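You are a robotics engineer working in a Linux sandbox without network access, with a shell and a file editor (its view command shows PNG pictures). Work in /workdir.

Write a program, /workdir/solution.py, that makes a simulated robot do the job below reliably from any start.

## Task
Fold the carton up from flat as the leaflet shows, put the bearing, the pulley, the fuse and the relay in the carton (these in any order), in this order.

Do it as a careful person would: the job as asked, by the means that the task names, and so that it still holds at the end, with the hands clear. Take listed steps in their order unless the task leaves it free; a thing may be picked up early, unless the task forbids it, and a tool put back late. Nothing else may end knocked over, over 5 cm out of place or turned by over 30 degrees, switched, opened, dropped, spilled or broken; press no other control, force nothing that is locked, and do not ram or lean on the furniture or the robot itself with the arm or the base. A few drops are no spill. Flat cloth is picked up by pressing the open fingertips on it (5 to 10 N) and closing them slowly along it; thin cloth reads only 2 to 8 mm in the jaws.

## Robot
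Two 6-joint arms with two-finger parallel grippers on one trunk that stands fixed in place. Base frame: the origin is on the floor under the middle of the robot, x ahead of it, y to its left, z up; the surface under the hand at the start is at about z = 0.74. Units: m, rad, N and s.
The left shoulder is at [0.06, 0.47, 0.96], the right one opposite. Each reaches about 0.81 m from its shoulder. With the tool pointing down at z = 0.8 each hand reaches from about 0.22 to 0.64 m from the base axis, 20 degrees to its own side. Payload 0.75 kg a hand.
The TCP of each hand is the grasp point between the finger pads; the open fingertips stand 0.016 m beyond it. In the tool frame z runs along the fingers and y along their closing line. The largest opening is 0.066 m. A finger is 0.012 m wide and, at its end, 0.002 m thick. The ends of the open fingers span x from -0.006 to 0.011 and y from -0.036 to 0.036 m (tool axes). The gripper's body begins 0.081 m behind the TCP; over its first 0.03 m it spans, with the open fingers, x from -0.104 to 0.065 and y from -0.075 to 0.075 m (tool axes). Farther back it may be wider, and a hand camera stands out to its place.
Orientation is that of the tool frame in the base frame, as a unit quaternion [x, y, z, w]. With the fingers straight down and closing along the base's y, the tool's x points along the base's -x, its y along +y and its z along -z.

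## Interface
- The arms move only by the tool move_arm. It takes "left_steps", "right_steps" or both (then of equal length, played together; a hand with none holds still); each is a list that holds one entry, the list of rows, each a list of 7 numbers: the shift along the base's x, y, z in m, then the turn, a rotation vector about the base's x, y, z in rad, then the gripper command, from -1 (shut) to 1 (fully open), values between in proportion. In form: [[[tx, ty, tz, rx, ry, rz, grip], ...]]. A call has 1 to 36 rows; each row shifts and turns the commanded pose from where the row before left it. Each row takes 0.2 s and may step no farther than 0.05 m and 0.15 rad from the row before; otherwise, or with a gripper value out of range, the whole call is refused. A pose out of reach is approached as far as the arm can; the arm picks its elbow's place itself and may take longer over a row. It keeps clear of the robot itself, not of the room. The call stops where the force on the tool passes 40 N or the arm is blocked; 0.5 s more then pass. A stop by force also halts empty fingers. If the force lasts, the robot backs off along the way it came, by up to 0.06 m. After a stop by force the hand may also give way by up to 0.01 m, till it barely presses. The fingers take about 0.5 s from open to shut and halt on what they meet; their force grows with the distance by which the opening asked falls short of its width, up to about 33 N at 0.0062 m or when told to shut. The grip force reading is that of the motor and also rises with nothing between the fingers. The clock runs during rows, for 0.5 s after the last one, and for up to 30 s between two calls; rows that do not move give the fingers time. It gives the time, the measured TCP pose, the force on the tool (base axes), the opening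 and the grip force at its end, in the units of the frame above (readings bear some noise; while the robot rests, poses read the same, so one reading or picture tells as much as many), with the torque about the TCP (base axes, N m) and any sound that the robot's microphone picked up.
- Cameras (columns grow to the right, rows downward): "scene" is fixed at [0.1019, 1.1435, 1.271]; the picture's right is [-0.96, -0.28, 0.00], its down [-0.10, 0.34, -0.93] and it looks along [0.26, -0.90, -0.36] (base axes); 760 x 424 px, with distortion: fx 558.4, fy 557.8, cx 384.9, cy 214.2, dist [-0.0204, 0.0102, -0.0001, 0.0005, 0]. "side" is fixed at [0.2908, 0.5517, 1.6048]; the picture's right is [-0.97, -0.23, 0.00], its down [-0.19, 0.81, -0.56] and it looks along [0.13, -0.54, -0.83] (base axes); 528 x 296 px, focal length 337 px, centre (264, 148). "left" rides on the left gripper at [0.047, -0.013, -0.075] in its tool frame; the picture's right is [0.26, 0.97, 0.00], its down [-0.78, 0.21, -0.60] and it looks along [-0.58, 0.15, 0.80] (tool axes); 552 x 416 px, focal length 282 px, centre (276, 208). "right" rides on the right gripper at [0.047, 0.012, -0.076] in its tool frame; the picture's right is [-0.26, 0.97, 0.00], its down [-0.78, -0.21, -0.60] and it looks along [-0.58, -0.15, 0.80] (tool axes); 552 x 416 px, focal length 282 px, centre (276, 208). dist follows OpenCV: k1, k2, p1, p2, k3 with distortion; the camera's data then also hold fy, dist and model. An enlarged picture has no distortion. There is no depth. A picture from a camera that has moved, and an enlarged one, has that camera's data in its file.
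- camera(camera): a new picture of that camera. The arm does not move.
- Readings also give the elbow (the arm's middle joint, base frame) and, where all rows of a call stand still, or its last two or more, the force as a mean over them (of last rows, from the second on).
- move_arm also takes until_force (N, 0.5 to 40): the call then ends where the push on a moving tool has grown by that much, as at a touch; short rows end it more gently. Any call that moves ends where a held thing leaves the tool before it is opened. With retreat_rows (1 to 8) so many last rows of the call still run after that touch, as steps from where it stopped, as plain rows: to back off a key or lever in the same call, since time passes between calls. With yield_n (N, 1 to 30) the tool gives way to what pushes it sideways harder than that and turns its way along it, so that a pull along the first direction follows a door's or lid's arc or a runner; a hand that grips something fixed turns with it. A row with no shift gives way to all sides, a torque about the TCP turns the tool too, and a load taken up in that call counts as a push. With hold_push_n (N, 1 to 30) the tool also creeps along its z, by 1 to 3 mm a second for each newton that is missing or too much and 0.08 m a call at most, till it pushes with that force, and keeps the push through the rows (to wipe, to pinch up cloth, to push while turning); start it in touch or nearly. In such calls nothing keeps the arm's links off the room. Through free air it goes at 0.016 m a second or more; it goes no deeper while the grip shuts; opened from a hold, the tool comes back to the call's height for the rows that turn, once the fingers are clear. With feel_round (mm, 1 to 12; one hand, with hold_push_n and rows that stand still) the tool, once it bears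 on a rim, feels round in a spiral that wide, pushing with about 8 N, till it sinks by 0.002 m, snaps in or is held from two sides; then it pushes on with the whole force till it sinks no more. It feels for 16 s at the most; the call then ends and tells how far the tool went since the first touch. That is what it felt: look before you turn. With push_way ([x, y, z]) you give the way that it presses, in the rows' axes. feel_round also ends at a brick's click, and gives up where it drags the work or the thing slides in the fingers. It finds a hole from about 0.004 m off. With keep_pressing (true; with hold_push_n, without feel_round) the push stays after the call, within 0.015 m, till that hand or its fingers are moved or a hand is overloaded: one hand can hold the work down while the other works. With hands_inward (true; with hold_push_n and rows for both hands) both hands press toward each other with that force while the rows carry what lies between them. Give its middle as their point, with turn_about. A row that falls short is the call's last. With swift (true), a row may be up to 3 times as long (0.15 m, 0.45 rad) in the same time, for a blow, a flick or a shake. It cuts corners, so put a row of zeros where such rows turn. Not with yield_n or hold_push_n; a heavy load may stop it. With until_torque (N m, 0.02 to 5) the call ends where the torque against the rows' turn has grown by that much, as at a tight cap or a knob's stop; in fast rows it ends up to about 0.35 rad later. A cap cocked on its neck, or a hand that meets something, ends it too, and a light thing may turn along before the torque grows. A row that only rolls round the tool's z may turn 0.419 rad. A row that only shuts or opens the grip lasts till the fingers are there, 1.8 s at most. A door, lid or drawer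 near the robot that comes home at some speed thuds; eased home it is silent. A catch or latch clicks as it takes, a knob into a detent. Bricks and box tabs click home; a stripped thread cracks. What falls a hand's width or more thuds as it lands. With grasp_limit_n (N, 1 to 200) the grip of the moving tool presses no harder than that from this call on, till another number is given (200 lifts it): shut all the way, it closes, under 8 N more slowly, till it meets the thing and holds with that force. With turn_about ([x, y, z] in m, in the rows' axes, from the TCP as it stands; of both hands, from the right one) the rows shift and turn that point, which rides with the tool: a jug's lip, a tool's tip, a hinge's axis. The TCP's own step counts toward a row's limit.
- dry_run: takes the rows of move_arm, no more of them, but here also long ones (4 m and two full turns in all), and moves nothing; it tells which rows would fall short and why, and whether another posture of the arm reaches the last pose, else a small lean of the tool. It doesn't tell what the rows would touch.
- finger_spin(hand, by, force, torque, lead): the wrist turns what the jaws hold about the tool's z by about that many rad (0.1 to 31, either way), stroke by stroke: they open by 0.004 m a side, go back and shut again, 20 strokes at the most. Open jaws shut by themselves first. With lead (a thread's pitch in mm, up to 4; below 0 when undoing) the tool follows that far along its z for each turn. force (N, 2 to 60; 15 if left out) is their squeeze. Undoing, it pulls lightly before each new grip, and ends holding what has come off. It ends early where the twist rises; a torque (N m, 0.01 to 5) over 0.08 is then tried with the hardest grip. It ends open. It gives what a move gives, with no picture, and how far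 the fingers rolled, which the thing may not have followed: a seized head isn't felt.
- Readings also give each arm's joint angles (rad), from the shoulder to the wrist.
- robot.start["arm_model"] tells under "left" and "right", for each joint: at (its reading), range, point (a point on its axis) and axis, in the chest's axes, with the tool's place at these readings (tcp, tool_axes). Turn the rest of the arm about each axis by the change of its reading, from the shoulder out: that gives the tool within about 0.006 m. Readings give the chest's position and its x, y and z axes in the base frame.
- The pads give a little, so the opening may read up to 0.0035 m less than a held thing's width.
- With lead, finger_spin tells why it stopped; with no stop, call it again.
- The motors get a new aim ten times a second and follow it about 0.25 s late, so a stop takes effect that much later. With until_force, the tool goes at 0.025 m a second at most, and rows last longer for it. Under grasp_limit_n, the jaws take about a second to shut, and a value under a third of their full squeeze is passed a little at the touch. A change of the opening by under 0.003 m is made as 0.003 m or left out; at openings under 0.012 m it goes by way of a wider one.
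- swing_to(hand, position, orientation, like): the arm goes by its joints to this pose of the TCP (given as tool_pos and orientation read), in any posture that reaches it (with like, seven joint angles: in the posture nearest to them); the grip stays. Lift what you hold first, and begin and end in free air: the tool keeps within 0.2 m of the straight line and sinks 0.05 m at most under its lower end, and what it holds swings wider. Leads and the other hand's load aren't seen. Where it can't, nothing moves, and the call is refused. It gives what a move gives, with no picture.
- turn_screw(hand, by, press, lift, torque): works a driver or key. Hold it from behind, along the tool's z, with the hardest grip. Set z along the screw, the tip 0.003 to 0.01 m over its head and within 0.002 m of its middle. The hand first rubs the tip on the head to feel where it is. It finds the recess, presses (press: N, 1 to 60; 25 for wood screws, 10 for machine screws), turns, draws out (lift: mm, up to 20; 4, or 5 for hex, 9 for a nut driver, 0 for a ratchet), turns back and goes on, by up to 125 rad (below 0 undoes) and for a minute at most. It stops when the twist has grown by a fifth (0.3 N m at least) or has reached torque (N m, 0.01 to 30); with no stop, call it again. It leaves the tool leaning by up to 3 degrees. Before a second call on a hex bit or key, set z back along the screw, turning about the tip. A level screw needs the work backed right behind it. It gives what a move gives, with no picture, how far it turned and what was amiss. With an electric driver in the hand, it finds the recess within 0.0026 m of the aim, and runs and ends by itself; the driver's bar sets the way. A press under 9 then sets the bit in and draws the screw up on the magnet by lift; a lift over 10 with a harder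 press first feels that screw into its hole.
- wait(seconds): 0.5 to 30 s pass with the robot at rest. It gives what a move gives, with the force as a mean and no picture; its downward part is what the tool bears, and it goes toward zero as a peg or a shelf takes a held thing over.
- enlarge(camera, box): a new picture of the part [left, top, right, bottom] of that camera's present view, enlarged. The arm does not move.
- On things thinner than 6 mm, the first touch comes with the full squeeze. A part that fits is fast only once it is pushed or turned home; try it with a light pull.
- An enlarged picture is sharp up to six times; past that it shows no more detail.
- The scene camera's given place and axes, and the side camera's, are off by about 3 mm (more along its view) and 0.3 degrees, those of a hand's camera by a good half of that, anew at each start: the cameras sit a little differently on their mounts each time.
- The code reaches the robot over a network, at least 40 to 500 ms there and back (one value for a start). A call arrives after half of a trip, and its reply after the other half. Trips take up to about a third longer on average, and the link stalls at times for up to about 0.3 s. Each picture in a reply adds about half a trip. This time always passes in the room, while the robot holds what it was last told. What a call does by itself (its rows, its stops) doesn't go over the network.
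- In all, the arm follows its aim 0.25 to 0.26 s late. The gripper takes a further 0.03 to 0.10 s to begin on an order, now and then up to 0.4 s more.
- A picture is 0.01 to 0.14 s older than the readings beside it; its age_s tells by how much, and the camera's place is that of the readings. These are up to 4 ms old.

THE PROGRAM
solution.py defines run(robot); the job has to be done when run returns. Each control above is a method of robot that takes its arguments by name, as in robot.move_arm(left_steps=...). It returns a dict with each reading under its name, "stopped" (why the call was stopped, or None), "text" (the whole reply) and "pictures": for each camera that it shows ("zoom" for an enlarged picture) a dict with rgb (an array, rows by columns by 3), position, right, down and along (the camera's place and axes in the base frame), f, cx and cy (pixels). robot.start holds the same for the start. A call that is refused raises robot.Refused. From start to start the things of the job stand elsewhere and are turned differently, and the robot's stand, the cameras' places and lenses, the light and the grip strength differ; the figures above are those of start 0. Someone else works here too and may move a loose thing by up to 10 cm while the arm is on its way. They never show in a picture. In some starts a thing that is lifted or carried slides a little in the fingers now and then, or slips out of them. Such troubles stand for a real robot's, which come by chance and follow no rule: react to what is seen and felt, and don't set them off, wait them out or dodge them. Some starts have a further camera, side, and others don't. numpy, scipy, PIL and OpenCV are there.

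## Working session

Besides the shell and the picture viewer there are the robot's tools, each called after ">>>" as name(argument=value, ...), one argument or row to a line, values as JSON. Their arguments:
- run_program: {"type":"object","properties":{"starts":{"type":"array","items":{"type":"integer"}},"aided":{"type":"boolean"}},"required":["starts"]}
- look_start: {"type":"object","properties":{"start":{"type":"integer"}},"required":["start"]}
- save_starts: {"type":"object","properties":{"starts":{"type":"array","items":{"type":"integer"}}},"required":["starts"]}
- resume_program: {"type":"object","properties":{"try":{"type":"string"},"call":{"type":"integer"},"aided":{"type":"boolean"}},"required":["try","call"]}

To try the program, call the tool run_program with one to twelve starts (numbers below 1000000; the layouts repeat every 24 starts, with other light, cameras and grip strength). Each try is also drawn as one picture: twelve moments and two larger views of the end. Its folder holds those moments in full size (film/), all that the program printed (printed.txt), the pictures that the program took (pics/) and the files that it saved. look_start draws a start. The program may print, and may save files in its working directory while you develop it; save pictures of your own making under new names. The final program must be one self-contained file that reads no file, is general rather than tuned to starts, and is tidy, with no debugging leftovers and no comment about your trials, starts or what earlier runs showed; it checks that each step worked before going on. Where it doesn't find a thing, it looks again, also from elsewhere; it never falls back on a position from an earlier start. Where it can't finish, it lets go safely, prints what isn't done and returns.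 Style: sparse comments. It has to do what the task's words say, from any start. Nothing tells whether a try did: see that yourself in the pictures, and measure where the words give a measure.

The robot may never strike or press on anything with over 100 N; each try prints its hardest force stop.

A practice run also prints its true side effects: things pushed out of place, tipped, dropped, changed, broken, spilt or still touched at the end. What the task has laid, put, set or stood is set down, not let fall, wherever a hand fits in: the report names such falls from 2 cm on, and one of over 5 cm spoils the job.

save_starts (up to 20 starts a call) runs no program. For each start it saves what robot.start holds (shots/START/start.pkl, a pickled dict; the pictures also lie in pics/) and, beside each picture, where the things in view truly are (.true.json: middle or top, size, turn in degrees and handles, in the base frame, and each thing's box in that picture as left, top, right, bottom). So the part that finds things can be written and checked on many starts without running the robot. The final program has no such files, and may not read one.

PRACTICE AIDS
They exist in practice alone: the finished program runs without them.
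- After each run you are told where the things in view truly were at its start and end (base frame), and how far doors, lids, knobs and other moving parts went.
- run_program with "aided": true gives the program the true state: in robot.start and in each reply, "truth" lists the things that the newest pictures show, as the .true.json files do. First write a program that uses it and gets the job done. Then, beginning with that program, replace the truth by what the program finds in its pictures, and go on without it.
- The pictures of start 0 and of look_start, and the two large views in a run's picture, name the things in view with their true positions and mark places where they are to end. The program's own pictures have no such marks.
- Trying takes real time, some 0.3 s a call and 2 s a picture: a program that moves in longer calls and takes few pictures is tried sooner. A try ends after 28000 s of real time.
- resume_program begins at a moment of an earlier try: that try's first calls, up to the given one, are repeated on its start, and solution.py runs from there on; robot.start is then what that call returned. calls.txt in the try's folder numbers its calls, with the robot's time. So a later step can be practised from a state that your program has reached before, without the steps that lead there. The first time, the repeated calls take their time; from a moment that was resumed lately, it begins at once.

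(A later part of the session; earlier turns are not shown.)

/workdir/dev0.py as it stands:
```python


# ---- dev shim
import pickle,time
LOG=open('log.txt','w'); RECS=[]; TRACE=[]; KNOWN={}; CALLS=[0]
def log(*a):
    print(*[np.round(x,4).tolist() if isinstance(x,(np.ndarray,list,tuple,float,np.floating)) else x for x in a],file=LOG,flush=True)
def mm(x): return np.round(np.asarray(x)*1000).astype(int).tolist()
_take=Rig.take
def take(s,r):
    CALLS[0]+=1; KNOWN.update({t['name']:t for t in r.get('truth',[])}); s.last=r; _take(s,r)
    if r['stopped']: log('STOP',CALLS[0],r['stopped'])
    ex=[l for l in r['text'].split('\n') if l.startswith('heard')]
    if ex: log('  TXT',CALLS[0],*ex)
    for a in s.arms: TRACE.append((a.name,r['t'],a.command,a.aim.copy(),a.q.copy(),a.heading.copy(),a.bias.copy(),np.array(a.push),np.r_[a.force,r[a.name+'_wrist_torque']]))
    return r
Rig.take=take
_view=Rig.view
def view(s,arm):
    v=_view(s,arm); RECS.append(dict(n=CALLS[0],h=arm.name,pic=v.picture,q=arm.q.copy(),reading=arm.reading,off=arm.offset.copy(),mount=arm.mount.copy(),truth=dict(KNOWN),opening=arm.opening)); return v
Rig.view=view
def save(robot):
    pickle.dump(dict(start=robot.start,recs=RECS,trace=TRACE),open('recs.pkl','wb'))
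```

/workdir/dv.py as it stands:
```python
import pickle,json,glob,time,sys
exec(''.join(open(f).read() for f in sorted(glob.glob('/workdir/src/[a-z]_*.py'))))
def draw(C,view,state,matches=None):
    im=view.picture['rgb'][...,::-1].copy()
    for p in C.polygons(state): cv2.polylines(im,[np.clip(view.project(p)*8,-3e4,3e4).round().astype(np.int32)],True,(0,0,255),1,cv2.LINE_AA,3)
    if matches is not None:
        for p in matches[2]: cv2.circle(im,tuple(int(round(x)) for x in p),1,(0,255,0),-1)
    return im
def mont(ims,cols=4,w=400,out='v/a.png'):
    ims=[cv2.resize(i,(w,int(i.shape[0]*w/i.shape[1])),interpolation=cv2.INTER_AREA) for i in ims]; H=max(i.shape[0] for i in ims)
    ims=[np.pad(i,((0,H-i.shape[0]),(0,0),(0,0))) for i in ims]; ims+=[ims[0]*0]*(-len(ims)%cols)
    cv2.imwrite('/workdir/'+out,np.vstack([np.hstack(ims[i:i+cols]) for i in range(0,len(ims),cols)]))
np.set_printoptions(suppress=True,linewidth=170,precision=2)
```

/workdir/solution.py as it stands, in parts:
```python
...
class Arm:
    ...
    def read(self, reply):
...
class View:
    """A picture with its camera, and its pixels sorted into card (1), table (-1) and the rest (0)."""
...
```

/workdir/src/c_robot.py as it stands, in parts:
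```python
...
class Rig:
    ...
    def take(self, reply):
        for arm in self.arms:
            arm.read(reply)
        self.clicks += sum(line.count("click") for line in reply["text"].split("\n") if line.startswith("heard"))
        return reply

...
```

>>> run_program(
  starts=[3,15,21,4],
  aided=true,
)

```text
start 3: the program crashed; ended at 6 s after 2 calls; force stops 0; side effects: none; picture: runs/040_start3/film.png
truly, at the start (base frame, m): carton middle [0.465, -0.056, 0.741], turned -57.0 degrees; bearing middle [0.389, 0.422, 0.75], turned -73.0 degrees; carton inside top [0.468, -0.054, 0.743], turned -57.0 degrees; pulley middle [0.404, 0.302, 0.755], turned 175.0 degrees; fuse middle [0.515, -0.346, 0.754], turned -17.0 degrees; relay middle [0.548, -0.439, 0.756], turned -1.0 degrees; carton left wall top middle [0.368, 0.096, 0.741], turned to 0.0 degrees (shut 90.0, open 0.0); carton left inner wall middle [0.351, 0.122, 0.741], turned to 0.0 degrees (shut 90.0, open 0.0); carton left outer wall middle [0.385, 0.068, 0.741], turned to 0.0 degrees (shut 90.0, open 0.0); carton front wall middle [0.376, -0.113, 0.741], turned to 0.0 degrees (shut 90.0, open 0.0); carton left front ear middle [0.296, 0.014, 0.741], turned to 0.0 degrees (shut 90.0, open 0.0); carton left back ear middle [0.472, 0.126, 0.741], turned to 0.0 degrees (shut 90.0, open 0.0); carton right front ear middle [0.457, -0.238, 0.741], turned to 0.0 degrees (shut 90.0, open 0.0); carton right outer wall middle [0.544, -0.18, 0.741], turned to 0.0 degrees (shut 90.0, open 0.0); carton back wall middle [0.554, 0.001, 0.741], turned to 0.0 degrees (shut 90.0, open 0.0); carton right wall top middle [0.561, -0.208, 0.741], turned to 0.0 degrees (shut 90.0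, open 0.0)
truly, at the end (base frame, m): carton middle [0.465, -0.056, 0.741], turned -57.0 degrees; bearing middle [0.389, 0.422, 0.75], turned -73.0 degrees; carton inside top [0.468, -0.054, 0.743], turned -57.0 degrees; pulley middle [0.404, 0.302, 0.755], turned 175.0 degrees; fuse middle [0.515, -0.346, 0.754], turned -17.0 degrees; relay middle [0.548, -0.439, 0.756], turned -1.0 degrees; carton right front ear middle [0.457, -0.238, 0.741], turned to 0.0 degrees (shut 90.0, open 0.0); carton left inner wall middle [0.351, 0.122, 0.741], turned to 0.0 degrees (shut 90.0, open 0.0); carton front wall middle [0.376, -0.113, 0.741], turned to 0.0 degrees (shut 90.0, open 0.0); carton left wall top middle [0.368, 0.096, 0.741], turned to 0.0 degrees (shut 90.0, open 0.0); carton left back ear middle [0.472, 0.126, 0.741], turned to 0.0 degrees (shut 90.0, open 0.0); carton left outer wall middle [0.385, 0.068, 0.741], turned to 0.0 degrees (shut 90.0, open 0.0); carton right outer wall middle [0.544, -0.18, 0.741], turned to 0.0 degrees (shut 90.0, open 0.0); carton right wall top middle [0.561, -0.208, 0.741], turned to 0.0 degrees (shut 90.0, open 0.0); carton right inner wall middle [0.578, -0.235, 0.741], turned to 0.0 degrees (shut 90.0, open 0.0); carton left front ear middle [0.296, 0.014, 0.741], turned to 0.0 degrees (shut 90.0, open 0.0)
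truly, parts that move: carton left wall top turns from 90 (shut) to 0 (open) degrees: 0 at the start, 0 to 0 on the way, 0 at the end; carton left inner wall turns from 90 (shut) to 0 (open) degrees: 0 at the start, 0 to 0 on the way, 0 at the end; carton left outer wall turns from 90 (shut) to 0 (open) degrees: 0 at the start, 0 to 0 on the way, 0 at the end; carton front wall turns from 90 (shut) to 0 (open) degrees: 0 at the start, 0 to 0 on the way, 0 at the end; carton left front ear turns from 90 (shut) to 0 (open) degrees: 0 at the start, 0 to 0 on the way, 0 at the end; carton left back ear turns from 90 (shut) to 0 (open) degrees: 0 at the start, 0 to 0 on the way, 0 at the end; carton right front ear turns from 90 (shut) to 0 (open) degrees: 0 at the start, 0 to 0 on the way, 0 at the end; carton right outer wall turns from 90 (shut) to 0 (open) degrees: 0 at the start, 0 to 0 on the way, 0 at the end
Traceback (most recent call last):
  File "solution.py", line 569, in run
    for a in rig.arms: see(rig.view(a))
                           ~~~~~~~~^^^
  File "solution.py", line 547, in view
    v=_view(s,arm); RECS.append(dict(n=CALLS[0],h=arm.name,pic=v.picture,q=arm.q.copy(),reading=arm.reading,off=arm.offset.copy(),mount=arm.mount.copy(),truth=dict(KNOWN),opening=arm.opening)); return v
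  File "solution.py", line 425, in view
    return View(self.take(self.robot.camera(camera=arm.name))["pictures"][arm.name], arm)
                ~~~~~~~~~^^^^^^^^^^^^^^^^^^^^^^^^^^^^^^^^^^^^
  File "solution.py", line 538, in take
    CALLS[0]+=1; KNOWN.update({t['name']:t for t in r.get('truth',[])}); s.last=r; _take(s,r)
                                                                                   ~~~~~^^^^^
  File "solution.py", line 420, in take
    arm.read(reply)
    ~~~~~~~~^^^^^^^
  File "solution.py", line 95, in read
    position = np.array(reply[self.name + "_tool_pos"])
                        ~~~~~^^^^^^^^^^^^^^^^^^^^^^^^^
KeyError: 'left_tool_pos'

start 15: the program crashed; ended at 6 s after 2 calls; force stops 0; side effects: none; picture: runs/040_start15/film.png
truly, at the start (base frame, m): carton middle [0.499, 0.077, 0.741], turned 75.0 degrees; bearing middle [0.62, 0.459, 0.75], turned -21.0 degrees; carton inside top [0.495, 0.078, 0.743], turned 75.0 degrees; pulley middle [0.442, 0.319, 0.755], turned -48.0 degrees; fuse middle [0.479, -0.253, 0.754], turned 83.0 degrees; relay middle [0.698, -0.187, 0.756], turned -131.0 degrees; carton right back ear middle [0.436, 0.248, 0.741], turned to 0.0 degrees (shut 90.0, open 0.0); carton right inner wall middle [0.553, 0.281, 0.741], turned to 0.0 degrees (shut 90.0, open 0.0); carton right wall top middle [0.545, 0.251, 0.741], turned to 0.0 degrees (shut 90.0, open 0.0); carton right outer wall middle [0.536, 0.219, 0.741], turned to 0.0 degrees (shut 90.0, open 0.0); carton left back ear middle [0.36, -0.041, 0.741], turned to 0.0 degrees (shut 90.0, open 0.0); carton right front ear middle [0.638, 0.195, 0.741], turned to 0.0 degrees (shut 90.0, open 0.0); carton back wall middle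 [0.397, 0.103, 0.741], turned to 0.0 degrees (shut 90.0, open 0.0); carton left inner wall middle [0.445, -0.128, 0.741], turned to 0.0 degrees (shut 90.0, open 0.0); carton left wall top middle [0.453, -0.097, 0.741], turned to 0.0 degrees (shut 90.0, open 0.0); carton left outer wall middle [0.461, -0.066, 0.741], turned to 0.0 degrees (shut 90.0, open 0.0)
truly, at the end (base frame, m): carton middle [0.499, 0.077, 0.741], turned 75.0 degrees; bearing middle [0.62, 0.459, 0.75], turned -21.0 degrees; carton inside top [0.495, 0.078, 0.743], turned 75.0 degrees; pulley middle [0.442, 0.319, 0.755], turned -48.0 degrees; fuse middle [0.479, -0.253, 0.754], turned 83.0 degrees; relay middle [0.698, -0.187, 0.756], turned -131.0 degrees; carton right back ear middle [0.436, 0.248, 0.741], turned to 0.0 degrees (shut 90.0, open 0.0); carton back wall middle [0.397, 0.103, 0.741], turned to 0.0 degrees (shut 90.0, open 0.0); carton right inner wall middle [0.553, 0.281, 0.741], turned to 0.0 degrees (shut 90.0, open 0.0); carton right wall top middle [0.545, 0.251, 0.741], turned to 0.0 degrees (shut 90.0, open 0.0); carton left inner wall middle [0.445, -0.128, 0.741], turned to 0.0 degrees (shut 90.0, open 0.0); carton right outer wall middle [0.536, 0.219, 0.741], turned to 0.0 degrees (shut 90.0, open 0.0); carton left wall top middle [0.453, -0.097, 0.741], turned to 0.0 degrees (shut 90.0, open 0.0); carton left back ear middle [0.36, -0.041, 0.741], turned to 0.0 degrees (shut 90.0, open 0.0); carton left outer wall middle [0.461, -0.066, 0.741], turned to 0.0 degrees (shut 90.0, open 0.0); carton left front ear middle [0.562, -0.095, 0.741], turned to 0.0 degrees (shut 90.0, open 0.0)
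truly, parts that move: carton right back ear turns from 90 (shut) to 0 (open) degrees: 0 at the start, 0 to 0 on the way, 0 at the end; carton right inner wall turns from 90 (shut) to 0 (open) degrees: 0 at the start, 0 to 0 on the way, 0 at the end; carton right wall top turns from 90 (shut) to 0 (open) degrees: 0 at the start, 0 to 0 on the way, 0 at the end; carton right outer wall turns from 90 (shut) to 0 (open) degrees: 0 at the start, 0 to 0 on the way, 0 at the end; carton left back ear turns from 90 (shut) to 0 (open) degrees: 0 at the start, 0 to 0 on the way, 0 at the end; carton right front ear turns from 90 (shut) to 0 (open) degrees: 0 at the start, 0 to 0 on the way, 0 at the end; carton back wall turns from 90 (shut) to 0 (open) degrees: 0 at the start, 0 to 0 on the way, 0 at the end; carton left inner wall turns from 90 (shut) to 0 (open) degrees: 0 at the start, 0 to 0 on the way, 0 at the end
Traceback (most recent call last):
  File "solution.py", line 569, in run
    for a in rig.arms: see(rig.view(a))
                           ~~~~~~~~^^^
  File "solution.py", line 547, in view
    v=_view(s,arm); RECS.append(dict(n=CALLS[0],h=arm.name,pic=v.picture,q=arm.q.copy(),reading=arm.reading,off=arm.offset.copy(),mount=arm.mount.copy(),truth=dict(KNOWN),opening=arm.opening)); return v
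  File "solution.py", line 425, in view
    return View(self.take(self.robot.camera(camera=arm.name))["pictures"][arm.name], arm)
                ~~~~~~~~~^^^^^^^^^^^^^^^^^^^^^^^^^^^^^^^^^^^^
  File "solution.py", line 538, in take
    CALLS[0]+=1; KNOWN.update({t['name']:t for t in r.get('truth',[])}); s.last=r; _take(s,r)
                                                                                   ~~~~~^^^^^
  File "solution.py", line 420, in take
    arm.read(reply)
    ~~~~~~~~^^^^^^^
  File "solution.py", line 95, in read
    position = np.array(reply[self.name + "_tool_pos"])
                        ~~~~~^^^^^^^^^^^^^^^^^^^^^^^^^
KeyError: 'left_tool_pos'

start 21: the program crashed; ended at 6 s after 2 calls; force stops 0; side effects: none; picture: runs/040_start21/film.png
truly, at the start (base frame, m): carton middle [0.356, 0.002, 0.741], turned 58.0 degrees; bearing middle [0.26, 0.397, 0.75], turned 109.0 degrees; carton inside top [0.353, 0.004, 0.743], turned 58.0 degrees; pulley middle [0.345, 0.313, 0.755], turned -39.0 degrees; fuse middle [0.264, -0.28, 0.754], turned -62.0 degrees; relay middle [0.624, -0.345, 0.756], turned -46.0 degrees; carton right back ear middle [0.348, 0.184, 0.741], turned to 0.0 degrees (shut 90.0, open 0.0); carton left outer wall middle [0.278, -0.123, 0.741], turned to 0.0 degrees (shut 90.0, open 0.0); carton left front ear middle [0.365, -0.18, 0.741], turned to 0.0 degrees (shut 90.0, open 0.0); carton left wall top middle [0.261, -0.15, 0.741], turned to 0.0 degrees (shut 90.0, open 0.0); carton left inner wall middle [0.244, -0.177, 0.741], turned to 0.0 degrees (shut 90.0, open 0.0); carton back wall middle [0.267, 0.058, 0.741], turned to 0.0 degrees (shut 90.0, open 0.0); carton right outer wall middle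 [0.435, 0.127, 0.741], turned to 0.0 degrees (shut 90.0, open 0.0); carton right wall top middle [0.452, 0.154, 0.741], turned to 0.0 degrees (shut 90.0, open 0.0); carton right inner wall middle [0.469, 0.181, 0.741], turned to 0.0 degrees (shut 90.0, open 0.0); carton left back ear middle [0.188, -0.069, 0.741], turned to 0.0 degrees (shut 90.0, open 0.0)
truly, at the end (base frame, m): carton middle [0.356, 0.002, 0.741], turned 58.0 degrees; bearing middle [0.26, 0.397, 0.75], turned 109.0 degrees; carton inside top [0.353, 0.004, 0.743], turned 58.0 degrees; pulley middle [0.345, 0.313, 0.755], turned -39.0 degrees; fuse middle [0.264, -0.28, 0.754], turned -62.0 degrees; relay middle [0.624, -0.345, 0.756], turned -46.0 degrees; carton right back ear middle [0.348, 0.184, 0.741], turned to 0.0 degrees (shut 90.0, open 0.0); carton left front ear middle [0.365, -0.18, 0.741], turned to 0.0 degrees (shut 90.0, open 0.0); carton left inner wall middle [0.244, -0.177, 0.741], turned to 0.0 degrees (shut 90.0, open 0.0); carton left wall top middle [0.261, -0.15, 0.741], turned to 0.0 degrees (shut 90.0, open 0.0); carton left outer wall middle [0.278, -0.123, 0.741], turned to 0.0 degrees (shut 90.0, open 0.0); carton right inner wall middle [0.469, 0.181, 0.741], turned to 0.0 degrees (shut 90.0, open 0.0); carton right wall top middle [0.452, 0.154, 0.741], turned to 0.0 degrees (shut 90.0, open 0.0); carton right outer wall middle [0.435, 0.127, 0.741], turned to 0.0 degrees (shut 90.0, open 0.0); carton back wall middle [0.267, 0.058, 0.741], turned to 0.0 degrees (shut 90.0, open 0.0); carton left back ear middle [0.188, -0.069, 0.741], turned to 0.0 degrees (shut 90.0, open 0.0)
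truly, parts that move: carton right back ear turns from 90 (shut) to 0 (open) degrees: 0 at the start, 0 to 0 on the way, 0 at the end; carton left outer wall turns from 90 (shut) to 0 (open) degrees: 0 at the start, 0 to 0 on the way, 0 at the end; carton left front ear turns from 90 (shut) to 0 (open) degrees: 0 at the start, 0 to 0 on the way, 0 at the end; carton left wall top turns from 90 (shut) to 0 (open) degrees: 0 at the start, 0 to 0 on the way, 0 at the end; carton left inner wall turns from 90 (shut) to 0 (open) degrees: 0 at the start, 0 to 0 on the way, 0 at the end; carton back wall turns from 90 (shut) to 0 (open) degrees: 0 at the start, 0 to 0 on the way, 0 at the end; carton right outer wall turns from 90 (shut) to 0 (open) degrees: 0 at the start, 0 to 0 on the way, 0 at the end; carton right wall top turns from 90 (shut) to 0 (open) degrees: 0 at the start, 0 to 0 on the way, 0 at the end
Traceback (most recent call last):
  File "solution.py", line 569, in run
    for a in rig.arms: see(rig.view(a))
                           ~~~~~~~~^^^
  File "solution.py", line 547, in view
    v=_view(s,arm); RECS.append(dict(n=CALLS[0],h=arm.name,pic=v.picture,q=arm.q.copy(),reading=arm.reading,off=arm.offset.copy(),mount=arm.mount.copy(),truth=dict(KNOWN),opening=arm.opening)); return v
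  File "solution.py", line 425, in view
    return View(self.take(self.robot.camera(camera=arm.name))["pictures"][arm.name], arm)
                ~~~~~~~~~^^^^^^^^^^^^^^^^^^^^^^^^^^^^^^^^^^^^
  File "solution.py", line 538, in take
    CALLS[0]+=1; KNOWN.update({t['name']:t for t in r.get('truth',[])}); s.last=r; _take(s,r)
                                                                                   ~~~~~^^^^^
  File "solution.py", line 420, in take
    arm.read(reply)
    ~~~~~~~~^^^^^^^
  File "solution.py", line 95, in read
    position = np.array(reply[self.name + "_tool_pos"])
                        ~~~~~^^^^^^^^^^^^^^^^^^^^^^^^^
KeyError: 'left_tool_pos'

start 4: the program crashed; ended at 6 s after 2 calls; force stops 0; side effects: none; picture: runs/040_start4/film.png
truly, at the start (base frame, m): carton middle [0.412, -0.015, 0.741], turned -88.0 degrees; bearing middle [0.458, 0.274, 0.75], turned 107.0 degrees; carton inside top [0.416, -0.014, 0.743], turned -88.0 degrees; pulley middle [0.488, 0.381, 0.755], turned 166.0 degrees; fuse middle [0.283, -0.354, 0.754], turned 149.0 degrees; relay middle [0.627, -0.362, 0.756], turned 27.0 degrees; carton left front ear middle [0.302, 0.131, 0.741], turned to 0.0 degrees (shut 90.0, open 0.0); carton left outer wall middle [0.407, 0.133, 0.741], turned to 0.0 degrees (shut 90.0, open 0.0); carton left wall top middle [0.405, 0.165, 0.741], turned to 0.0 degrees (shut 90.0, open 0.0); carton left inner wall middle [0.404, 0.197, 0.741], turned to 0.0 degrees (shut 90.0, open 0.0); carton right front ear middle [0.314, -0.168, 0.741], turned to 0.0 degrees (shut 90.0, open 0.0); carton front wall middle [0.307, -0.019, 0.741], turned to 0.0 degrees (shut 90.0, open 0.0); carton right outer wall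 middle [0.418, -0.162, 0.741], turned to 0.0 degrees (shut 90.0, open 0.0); carton right wall top middle [0.42, -0.194, 0.741], turned to 0.0 degrees (shut 90.0, open 0.0); carton right inner wall middle [0.421, -0.226, 0.741], turned to 0.0 degrees (shut 90.0, open 0.0); carton left back ear middle [0.511, 0.139, 0.741], turned to 0.0 degrees (shut 90.0, open 0.0)
truly, at the end (base frame, m): carton middle [0.412, -0.015, 0.741], turned -88.0 degrees; bearing middle [0.458, 0.274, 0.75], turned 107.0 degrees; carton inside top [0.416, -0.014, 0.743], turned -88.0 degrees; pulley middle [0.488, 0.381, 0.755], turned 166.0 degrees; fuse middle [0.283, -0.354, 0.754], turned 149.0 degrees; relay middle [0.627, -0.362, 0.756], turned 27.0 degrees; carton right inner wall middle [0.421, -0.226, 0.741], turned to 0.0 degrees (shut 90.0, open 0.0); carton left inner wall middle [0.404, 0.197, 0.741], turned to 0.0 degrees (shut 90.0, open 0.0); carton right front ear middle [0.314, -0.168, 0.741], turned to 0.0 degrees (shut 90.0, open 0.0); carton right wall top middle [0.42, -0.194, 0.741], turned to 0.0 degrees (shut 90.0, open 0.0); carton left wall top middle [0.405, 0.165, 0.741], turned to 0.0 degrees (shut 90.0, open 0.0); carton left front ear middle [0.302, 0.131, 0.741], turned to 0.0 degrees (shut 90.0, open 0.0); carton right outer wall middle [0.418, -0.162, 0.741], turned to 0.0 degrees (shut 90.0, open 0.0); carton left outer wall middle [0.407, 0.133, 0.741], turned to 0.0 degrees (shut 90.0, open 0.0); carton left back ear middle [0.511, 0.139, 0.741], turned to 0.0 degrees (shut 90.0, open 0.0); carton right back ear middle [0.523, -0.16, 0.741], turned to 0.0 degrees (shut 90.0, open 0.0)
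truly, parts that move: carton left front ear turns from 90 (shut) to 0 (open) degrees: 0 at the start, 0 to 0 on the way, 0 at the end; carton left outer wall turns from 90 (shut) to 0 (open) degrees: 0 at the start, 0 to 0 on the way, 0 at the end; carton left wall top turns from 90 (shut) to 0 (open) degrees: 0 at the start, 0 to 0 on the way, 0 at the end; carton left inner wall turns from 90 (shut) to 0 (open) degrees: 0 at the start, 0 to 0 on the way, 0 at the end; carton right front ear turns from 90 (shut) to 0 (open) degrees: 0 at the start, 0 to 0 on the way, 0 at the end; carton front wall turns from 90 (shut) to 0 (open) degrees: 0 at the start, 0 to 0 on the way, 0 at the end; carton right outer wall turns from 90 (shut) to 0 (open) degrees: 0 at the start, 0 to 0 on the way, 0 at the end; carton right wall top turns from 90 (shut) to 0 (open) degrees: 0 at the start, 0 to 0 on the way, 0 at the end
Traceback (most recent call last):
  File "solution.py", line 569, in run
    for a in rig.arms: see(rig.view(a))
                           ~~~~~~~~^^^
  File "solution.py", line 547, in view
    v=_view(s,arm); RECS.append(dict(n=CALLS[0],h=arm.name,pic=v.picture,q=arm.q.copy(),reading=arm.reading,off=arm.offset.copy(),mount=arm.mount.copy(),truth=dict(KNOWN),opening=arm.opening)); return v
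  File "solution.py", line 425, in view
    return View(self.take(self.robot.camera(camera=arm.name))["pictures"][arm.name], arm)
                ~~~~~~~~~^^^^^^^^^^^^^^^^^^^^^^^^^^^^^^^^^^^^
  File "solution.py", line 538, in take
    CALLS[0]+=1; KNOWN.update({t['name']:t for t in r.get('truth',[])}); s.last=r; _take(s,r)
                                                                                   ~~~~~^^^^^
  File "solution.py", line 420, in take
    arm.read(reply)
    ~~~~~~~~^^^^^^^
  File "solution.py", line 95, in read
    position = np.array(reply[self.name + "_tool_pos"])
                        ~~~~~^^^^^^^^^^^^^^^^^^^^^^^^^
KeyError: 'left_tool_pos'
```

```bash
cd /workdir; for d in $(ls -d runs/*|tail -4); do echo $d; grep -v '^cal' $d/log.txt | tr '\n' ';'; grep '^cal' $d/log.txt | tail -1; done
```

```text
runs/040_start15
left 69 1.0;right 159 0.99;runs/040_start21
left 119 0.99;right 67 1.0;runs/040_start3
left 107 0.99;right 146 0.97;runs/040_start4
left 101 0.97;right 124 0.98;
```

```bash
cd /workdir && python3 - <<'P'
t=open('src/c_robot.py').read()
t=t.replace('View(self.take(self.robot.camera(camera=arm.name))["pictures"]','View(self.robot.camera(camera=arm.name)["pictures"]')
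open('src/c_robot.py','w').write(t)
t=open('dev0.py').read()
t=t.replace("    v=_view(s,arm); RECS","    r=s.robot.camera(camera=arm.name); CALLS[0]+=1; KNOWN.update({t['name']:t for t in r.get('truth',[])}); v=View(r['pictures'][arm.name],arm); RECS")
open('dev0.py','w').write(t)
P
cat src/[a-c]_*.py dev0.py x1.py > solution.py
```

```text
(no output)
```

>>> run_program(
  starts=[3],
  aided=true,
)

```text
start 3: the program ran to its end; ended at 51 s after 30 calls; force stops 0; side effects: none; picture: runs/041_start3/film.png
truly, at the start (base frame, m): carton middle [0.465, -0.056, 0.741], turned -57.0 degrees; bearing middle [0.389, 0.422, 0.75], turned -73.0 degrees; carton inside top [0.468, -0.054, 0.743], turned -57.0 degrees; pulley middle [0.404, 0.302, 0.755], turned 175.0 degrees; fuse middle [0.515, -0.346, 0.754], turned -17.0 degrees; relay middle [0.548, -0.439, 0.756], turned -1.0 degrees; carton left wall top middle [0.368, 0.096, 0.741], turned to 0.0 degrees (shut 90.0, open 0.0); carton left inner wall middle [0.351, 0.122, 0.741], turned to 0.0 degrees (shut 90.0, open 0.0); carton left outer wall middle [0.385, 0.068, 0.741], turned to 0.0 degrees (shut 90.0, open 0.0); carton front wall middle [0.376, -0.113, 0.741], turned to 0.0 degrees (shut 90.0, open 0.0); carton left front ear middle [0.296, 0.014, 0.741], turned to 0.0 degrees (shut 90.0, open 0.0); carton left back ear middle [0.472, 0.126, 0.741], turned to 0.0 degrees (shut 90.0, open 0.0); carton right front ear middle [0.457, -0.238, 0.741], turned to 0.0 degrees (shut 90.0, open 0.0); carton right outer wall middle [0.544, -0.18, 0.741], turned to 0.0 degrees (shut 90.0, open 0.0); carton back wall middle [0.554, 0.001, 0.741], turned to 0.0 degrees (shut 90.0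, open 0.0); carton right wall top middle [0.561, -0.208, 0.741], turned to 0.0 degrees (shut 90.0, open 0.0)
truly, at the end (base frame, m): carton middle [0.465, -0.056, 0.741], turned -57.0 degrees; bearing middle [0.389, 0.422, 0.75], turned -73.0 degrees; carton inside top [0.468, -0.054, 0.743], turned -57.0 degrees; pulley middle [0.404, 0.302, 0.755], turned 175.0 degrees; fuse middle [0.515, -0.346, 0.754], turned -17.0 degrees; relay middle [0.548, -0.439, 0.756], turned -1.0 degrees; carton left inner wall middle [0.351, 0.122, 0.741], turned to 0.0 degrees (shut 90.0, open 0.0); carton left back ear middle [0.472, 0.126, 0.741], turned to 0.0 degrees (shut 90.0, open 0.0); carton right inner wall middle [0.578, -0.235, 0.741], turned to 0.0 degrees (shut 90.0, open 0.0); carton left wall top middle [0.368, 0.096, 0.741], turned to 0.0 degrees (shut 90.0, open 0.0); carton right front ear middle [0.457, -0.238, 0.741], turned to 0.0 degrees (shut 90.0, open 0.0); carton right wall top middle [0.561, -0.208, 0.741], turned to 0.0 degrees (shut 90.0, open 0.0); carton left outer wall middle [0.385, 0.068, 0.741], turned to 0.0 degrees (shut 90.0, open 0.0); carton right outer wall middle [0.544, -0.18, 0.741], turned to 0.0 degrees (shut 90.0, open 0.0); calculator middle [0.802, -0.55, 0.75], turned -102.0 degrees; carton left front ear middle [0.296, 0.014, 0.741], turned to 0.0 degrees (shut 90.0, open 0.0)
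truly, parts that move: carton left wall top turns from 90 (shut) to 0 (open) degrees: 0 at the start, 0 to 0 on the way, 0 at the end; carton left inner wall turns from 90 (shut) to 0 (open) degrees: 0 at the start, 0 to 0 on the way, 0 at the end; carton left outer wall turns from 90 (shut) to 0 (open) degrees: 0 at the start, 0 to 0 on the way, 0 at the end; carton front wall turns from 90 (shut) to 0 (open) degrees: 0 at the start, 0 to 0 on the way, 0 at the end; carton left front ear turns from 90 (shut) to 0 (open) degrees: 0 at the start, 0 to 0 on the way, 0 at the end; carton left back ear turns from 90 (shut) to 0 (open) degrees: 0 at the start, 0 to 0 on the way, 0 at the end; carton right front ear turns from 90 (shut) to 0 (open) degrees: 0 at the start, 0 to 0 on the way, 0 at the end; carton right outer wall turns from 90 (shut) to 0 (open) degrees: 0 at the start, 0 to 0 on the way, 0 at the end
```

```bash
cd /workdir; for d in $(ls -d runs/*|tail -1); do echo $d; grep -v '^cal' $d/log.txt | tr '\n' ';'; grep '^cal' $d/log.txt | tail -1; done
```

```text
runs/041_start3
left 107 0.99;right 146 0.97;left 62 1.0;right 56 0.93;left 0 0.0;right 73 0.97;left 129 0.99;right 127 0.9;left 98 0.99;right 106 0.95;left 202 0.98;right 177 0.97;left 195 0.98;right 152 0.98;left 136 0.96;right 96 0.95;[0.9, 0.7, -0.6, -0.8, -0.8, -0.2] [-3, 1, 1];[-1.0, -0.3, 0.5, 1.4, 1.4, 0.8] [-2, -1, 1];cal [1.0, 1.1, 3.4, 1.6, 1.0, 1.4, 2.6, 0.9, 1.5, 0.7, 0.3, 0.6, 1.3, 1.8] [461, -60] 31.7
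```

>>> run_program(
  starts=[15,21,8],
  aided=true,
)

```text
start 15: the program ran to its end; ended at 42 s after 30 calls; force stops 0; side effects: none; picture: runs/042_start15/film.png
truly, at the start (base frame, m): carton middle [0.499, 0.077, 0.741], turned 75.0 degrees; bearing middle [0.62, 0.459, 0.75], turned -21.0 degrees; carton inside top [0.495, 0.078, 0.743], turned 75.0 degrees; pulley middle [0.442, 0.319, 0.755], turned -48.0 degrees; fuse middle [0.479, -0.253, 0.754], turned 83.0 degrees; relay middle [0.698, -0.187, 0.756], turned -131.0 degrees; carton right back ear middle [0.436, 0.248, 0.741], turned to 0.0 degrees (shut 90.0, open 0.0); carton right inner wall middle [0.553, 0.281, 0.741], turned to 0.0 degrees (shut 90.0, open 0.0); carton right wall top middle [0.545, 0.251, 0.741], turned to 0.0 degrees (shut 90.0, open 0.0); carton right outer wall middle [0.536, 0.219, 0.741], turned to 0.0 degrees (shut 90.0, open 0.0); carton left back ear middle [0.36, -0.041, 0.741], turned to 0.0 degrees (shut 90.0, open 0.0); carton right front ear middle [0.638, 0.195, 0.741], turned to 0.0 degrees (shut 90.0, open 0.0); carton back wall middle [0.397, 0.103, 0.741], turned to 0.0 degrees (shut 90.0, open 0.0); carton left inner wall middle [0.445, -0.128, 0.741], turned to 0.0 degrees (shut 90.0, open 0.0); carton left wall top middle [0.453, -0.097, 0.741], turned to 0.0 degrees (shut 90.0, open 0.0); carton left outer wall middle [0.461, -0.066, 0.741], turned to 0.0 degrees (shut 90.0, open 0.0)
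truly, at the end (base frame, m): carton middle [0.499, 0.077, 0.741], turned 75.0 degrees; bearing middle [0.62, 0.459, 0.75], turned -21.0 degrees; carton inside top [0.495, 0.078, 0.743], turned 75.0 degrees; pulley middle [0.442, 0.319, 0.755], turned -48.0 degrees; fuse middle [0.479, -0.253, 0.754], turned 83.0 degrees; relay middle [0.698, -0.187, 0.756], turned -131.0 degrees; carton right back ear middle [0.436, 0.248, 0.741], turned to 0.0 degrees (shut 90.0, open 0.0); carton right inner wall middle [0.553, 0.281, 0.741], turned to 0.0 degrees (shut 90.0, open 0.0); carton right wall top middle [0.545, 0.251, 0.741], turned to 0.0 degrees (shut 90.0, open 0.0); carton right outer wall middle [0.536, 0.219, 0.741], turned to 0.0 degrees (shut 90.0, open 0.0); carton left front ear middle [0.562, -0.095, 0.741], turned to 0.0 degrees (shut 90.0, open 0.0); carton left inner wall middle [0.445, -0.128, 0.741], turned to 0.0 degrees (shut 90.0, open 0.0); carton back wall middle [0.397, 0.103, 0.741], turned to 0.0 degrees (shut 90.0, open 0.0); carton left wall top middle [0.453, -0.097, 0.741], turned to 0.0 degrees (shut 90.0, open 0.0); carton right front ear middle [0.638, 0.195, 0.741], turned to 0.0 degrees (shut 90.0, open 0.0); carton left outer wall middle [0.461, -0.066, 0.741], turned to 0.0 degrees (shut 90.0, open 0.0)
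truly, parts that move: carton right back ear turns from 90 (shut) to 0 (open) degrees: 0 at the start, 0 to 0 on the way, 0 at the end; carton right inner wall turns from 90 (shut) to 0 (open) degrees: 0 at the start, 0 to 0 on the way, 0 at the end; carton right wall top turns from 90 (shut) to 0 (open) degrees: 0 at the start, 0 to 0 on the way, 0 at the end; carton right outer wall turns from 90 (shut) to 0 (open) degrees: 0 at the start, 0 to 0 on the way, 0 at the end; carton left back ear turns from 90 (shut) to 0 (open) degrees: 0 at the start, 0 to 0 on the way, 0 at the end; carton right front ear turns from 90 (shut) to 0 (open) degrees: 0 at the start, 0 to 0 on the way, 0 at the end; carton back wall turns from 90 (shut) to 0 (open) degrees: 0 at the start, 0 to 0 on the way, 0 at the end; carton left inner wall turns from 90 (shut) to 0 (open) degrees: 0 at the start, 0 to 0 on the way, 0 at the end

start 21: the program ran to its end; ended at 43 s after 30 calls; force stops 0; side effects: none; picture: runs/042_start21/film.png
truly, at the start (base frame, m): carton middle [0.356, 0.002, 0.741], turned 58.0 degrees; bearing middle [0.26, 0.397, 0.75], turned 109.0 degrees; carton inside top [0.353, 0.004, 0.743], turned 58.0 degrees; pulley middle [0.345, 0.313, 0.755], turned -39.0 degrees; fuse middle [0.264, -0.28, 0.754], turned -62.0 degrees; relay middle [0.624, -0.345, 0.756], turned -46.0 degrees; carton right back ear middle [0.348, 0.184, 0.741], turned to 0.0 degrees (shut 90.0, open 0.0); carton left outer wall middle [0.278, -0.123, 0.741], turned to 0.0 degrees (shut 90.0, open 0.0); carton left front ear middle [0.365, -0.18, 0.741], turned to 0.0 degrees (shut 90.0, open 0.0); carton left wall top middle [0.261, -0.15, 0.741], turned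 to 0.0 degrees (shut 90.0, open 0.0); carton left inner wall middle [0.244, -0.177, 0.741], turned to 0.0 degrees (shut 90.0, open 0.0); carton back wall middle [0.267, 0.058, 0.741], turned to 0.0 degrees (shut 90.0, open 0.0); carton right outer wall middle [0.435, 0.127, 0.741], turned to 0.0 degrees (shut 90.0, open 0.0); carton right wall top middle [0.452, 0.154, 0.741], turned to 0.0 degrees (shut 90.0, open 0.0); carton right inner wall middle [0.469, 0.181, 0.741], turned to 0.0 degrees (shut 90.0, open 0.0); carton left back ear middle [0.188, -0.069, 0.741], turned to 0.0 degrees (shut 90.0, open 0.0)
truly, at the end (base frame, m): carton middle [0.356, 0.002, 0.741], turned 58.0 degrees; bearing middle [0.26, 0.397, 0.75], turned 109.0 degrees; carton inside top [0.353, 0.004, 0.743], turned 58.0 degrees; pulley middle [0.345, 0.313, 0.755], turned -39.0 degrees; fuse middle [0.264, -0.28, 0.754], turned -62.0 degrees; relay middle [0.624, -0.345, 0.756], turned -46.0 degrees; carton right back ear middle [0.348, 0.184, 0.741], turned to 0.0 degrees (shut 90.0, open 0.0); carton right inner wall middle [0.469, 0.181, 0.741], turned to 0.0 degrees (shut 90.0, open 0.0); carton right wall top middle [0.452, 0.154, 0.741], turned to 0.0 degrees (shut 90.0, open 0.0); carton right outer wall middle [0.435, 0.127, 0.741], turned to 0.0 degrees (shut 90.0, open 0.0); calculator middle [0.752, -0.5, 0.75], turned -102.0 degrees; carton back wall middle [0.267, 0.058, 0.741], turned to 0.0 degrees (shut 90.0, open 0.0); carton left front ear middle [0.365, -0.18, 0.741], turned to 0.0 degrees (shut 90.0, open 0.0); carton right front ear middle [0.524, 0.073, 0.741], turned to 0.0 degrees (shut 90.0, open 0.0); carton front wall middle [0.446, -0.054, 0.741], turned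 to 0.0 degrees (shut 90.0, open 0.0); carton left wall top middle [0.261, -0.15, 0.741], turned to 0.0 degrees (shut 90.0, open 0.0)
truly, parts that move: carton right back ear turns from 90 (shut) to 0 (open) degrees: 0 at the start, 0 to 0 on the way, 0 at the end; carton left outer wall turns from 90 (shut) to 0 (open) degrees: 0 at the start, 0 to 0 on the way, 0 at the end; carton left front ear turns from 90 (shut) to 0 (open) degrees: 0 at the start, 0 to 0 on the way, 0 at the end; carton left wall top turns from 90 (shut) to 0 (open) degrees: 0 at the start, 0 to 0 on the way, 0 at the end; carton left inner wall turns from 90 (shut) to 0 (open) degrees: 0 at the start, 0 to 0 on the way, 0 at the end; carton back wall turns from 90 (shut) to 0 (open) degrees: 0 at the start, 0 to 0 on the way, 0 at the end; carton right outer wall turns from 90 (shut) to 0 (open) degrees: 0 at the start, 0 to 0 on the way, 0 at the end; carton right wall top turns from 90 (shut) to 0 (open) degrees: 0 at the start, 0 to 0 on the way, 0 at the end

start 8: the program ran to its end; ended at 39 s after 30 calls; force stops 0; side effects: none; picture: runs/042_start8/film.png
truly, at the start (base frame, m): carton middle [0.444, 0.073, 0.741], turned 90.0 degrees; bearing middle [0.476, 0.395, 0.75], turned 97.0 degrees; carton inside top [0.44, 0.073, 0.743], turned 90.0 degrees; pulley middle [0.643, 0.161, 0.755], turned -118.0 degrees; fuse middle [0.393, -0.399, 0.754], turned -10.0 degrees; relay middle [0.546, -0.268, 0.756], turned -18.0 degrees; carton right back ear middle [0.339, 0.222, 0.741], turned to 0.0 degrees (shut 90.0, open 0.0); carton right outer wall middle [0.443, 0.221, 0.741], turned to 0.0 degrees (shut 90.0, open 0.0); carton right wall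 top middle [0.443, 0.253, 0.741], turned to 0.0 degrees (shut 90.0, open 0.0); carton right inner wall middle [0.442, 0.285, 0.741], turned to 0.0 degrees (shut 90.0, open 0.0); carton left back ear middle [0.341, -0.077, 0.741], turned to 0.0 degrees (shut 90.0, open 0.0); carton back wall middle [0.338, 0.072, 0.741], turned to 0.0 degrees (shut 90.0, open 0.0); carton left wall top middle [0.445, -0.107, 0.741], turned to 0.0 degrees (shut 90.0, open 0.0); carton left inner wall middle [0.446, -0.138, 0.741], turned to 0.0 degrees (shut 90.0, open 0.0); carton left outer wall middle [0.445, -0.074, 0.741], turned to 0.0 degrees (shut 90.0, open 0.0); carton right front ear middle [0.547, 0.224, 0.741], turned to 0.0 degrees (shut 90.0, open 0.0)
truly, at the end (base frame, m): carton middle [0.444, 0.073, 0.741], turned 90.0 degrees; bearing middle [0.476, 0.395, 0.75], turned 97.0 degrees; carton inside top [0.44, 0.073, 0.743], turned 90.0 degrees; pulley middle [0.643, 0.161, 0.755], turned -118.0 degrees; fuse middle [0.393, -0.399, 0.754], turned -10.0 degrees; relay middle [0.546, -0.268, 0.756], turned -18.0 degrees; carton right front ear middle [0.547, 0.224, 0.741], turned to 0.0 degrees (shut 90.0, open 0.0); carton front wall middle [0.55, 0.074, 0.741], turned to 0.0 degrees (shut 90.0, open 0.0); carton right outer wall middle [0.443, 0.221, 0.741], turned to 0.0 degrees (shut 90.0, open 0.0); carton right wall top middle [0.443, 0.253, 0.741], turned to 0.0 degrees (shut 90.0, open 0.0); carton left inner wall middle [0.446, -0.138, 0.741], turned to 0.0 degrees (shut 90.0, open 0.0); carton right inner wall middle [0.442, 0.285, 0.741], turned to 0.0 degrees (shut 90.0, open 0.0); carton left wall top middle [0.445, -0.107, 0.741], turned to 0.0 degrees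 (shut 90.0, open 0.0); carton left front ear middle [0.549, -0.075, 0.741], turned to 0.0 degrees (shut 90.0, open 0.0); carton left outer wall middle [0.445, -0.074, 0.741], turned to 0.0 degrees (shut 90.0, open 0.0); leaflet middle [0.812, -0.008, 0.873], turned -86.0 degrees
truly, parts that move: carton right back ear turns from 90 (shut) to 0 (open) degrees: 0 at the start, 0 to 0 on the way, 0 at the end; carton right outer wall turns from 90 (shut) to 0 (open) degrees: 0 at the start, 0 to 0 on the way, 0 at the end; carton right wall top turns from 90 (shut) to 0 (open) degrees: 0 at the start, 0 to 0 on the way, 0 at the end; carton right inner wall turns from 90 (shut) to 0 (open) degrees: 0 at the start, 0 to 0 on the way, 0 at the end; carton left back ear turns from 90 (shut) to 0 (open) degrees: 0 at the start, 0 to 0 on the way, 0 at the end; carton back wall turns from 90 (shut) to 0 (open) degrees: 0 at the start, 0 to 0 on the way, 0 at the end; carton left wall top turns from 90 (shut) to 0 (open) degrees: 0 at the start, 0 to 0 on the way, 0 at the end; carton left inner wall turns from 90 (shut) to 0 (open) degrees: 0 at the start, 0 to 0 on the way, 0 at the end
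```

```bash
cd /workdir; for d in $(ls -d runs/*|tail -3); do echo $d; grep -v '^cal' $d/log.txt | tr '\n' ';' | sed 's/left/l/g;s/right/r/g'; grep '^cal' $d/log.txt | tail -1; done; python3 - <<'P'
from dv import *
ims=[]
for d in sorted(glob.glob('runs/04[12]*')):
    R=pickle.load(open(d+'/recs.pkl','rb'))['recs']
    ims+=[r['pic']['rgb'][...,::-1] for r in R[-4:]]
mont(ims,4,440)
ims=[r['pic']['rgb'][...,::-1] for r in R[:14]]
mont(ims,5,350,'v/b.png')
P
```

```text
runs/042_start15
l 69 1.0;r 159 0.99;l 62 1.0;r 69 0.96;l 75 0.99;r 17 0.28;l 135 0.95;r 114 0.99;l 108 0.99;r 92 0.98;l 190 0.94;r 221 0.96;l 160 0.93;r 202 0.99;l 86 0.86;r 129 0.94;[-0.1, -0.4, 0.6, 1.0, 1.3, 1.8] [-2, 0, 2];[0.6, -0.8, 1.5, -0.1, -1.5, -0.6] [0, 0, 0];cal [1.7, 1.9, 1.3, 2.6, 1.3, 1.6, 3.3, 1.7, 1.6, 1.0, 1.2, 0.8, 1.0, 2.3, 1.4] [492, 77] -14.7
runs/042_start21
l 119 0.99;r 67 1.0;l 80 0.94;r 68 0.99;l 4 0.07;r 0 0.0;l 96 0.95;r 124 0.98;l 82 0.99;r 74 0.95;l 168 0.95;r 161 0.85;l 119 0.94;r 102 0.82;l 69 0.87;r 118 0.88;[1.0, 0.6, -0.6, -1.7, -1.4, 1.2] [2, 0, 0];[-0.2, 0.4, -0.7, 0.0, 0.2, -1.6] [1, 0, 1];cal [2.0, 1.7, 1.1, 1.9, 1.2, 1.4, 2.7, 1.8, 1.8, 1.4, 2.7, 0.9, 8.6, 0.9] [360, 0] -32.6
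runs/042_start8
l 110 0.99;r 87 0.99;l 78 1.0;r 28 0.42;l 53 0.87;r 0 0.0;l 125 0.99;r 41 0.65;l 85 0.98;r 42 0.68;l 206 1.0;r 231 0.93;l 177 0.96;r 145 0.86;l 107 0.98;r 100 0.68;[-0.6, -0.5, 0.8, 2.1, 0.9, 0.5] [1, -1, 1];[1.9, 0.2, -0.1, -4.4, 1.2, -0.1] [0, 0, 1];cal [1.0, 8.6, 2.4, 1.3, 1.7, 0.8, 1.2, 0.7, 0.8, 1.2] [436, 73] 0.6
```

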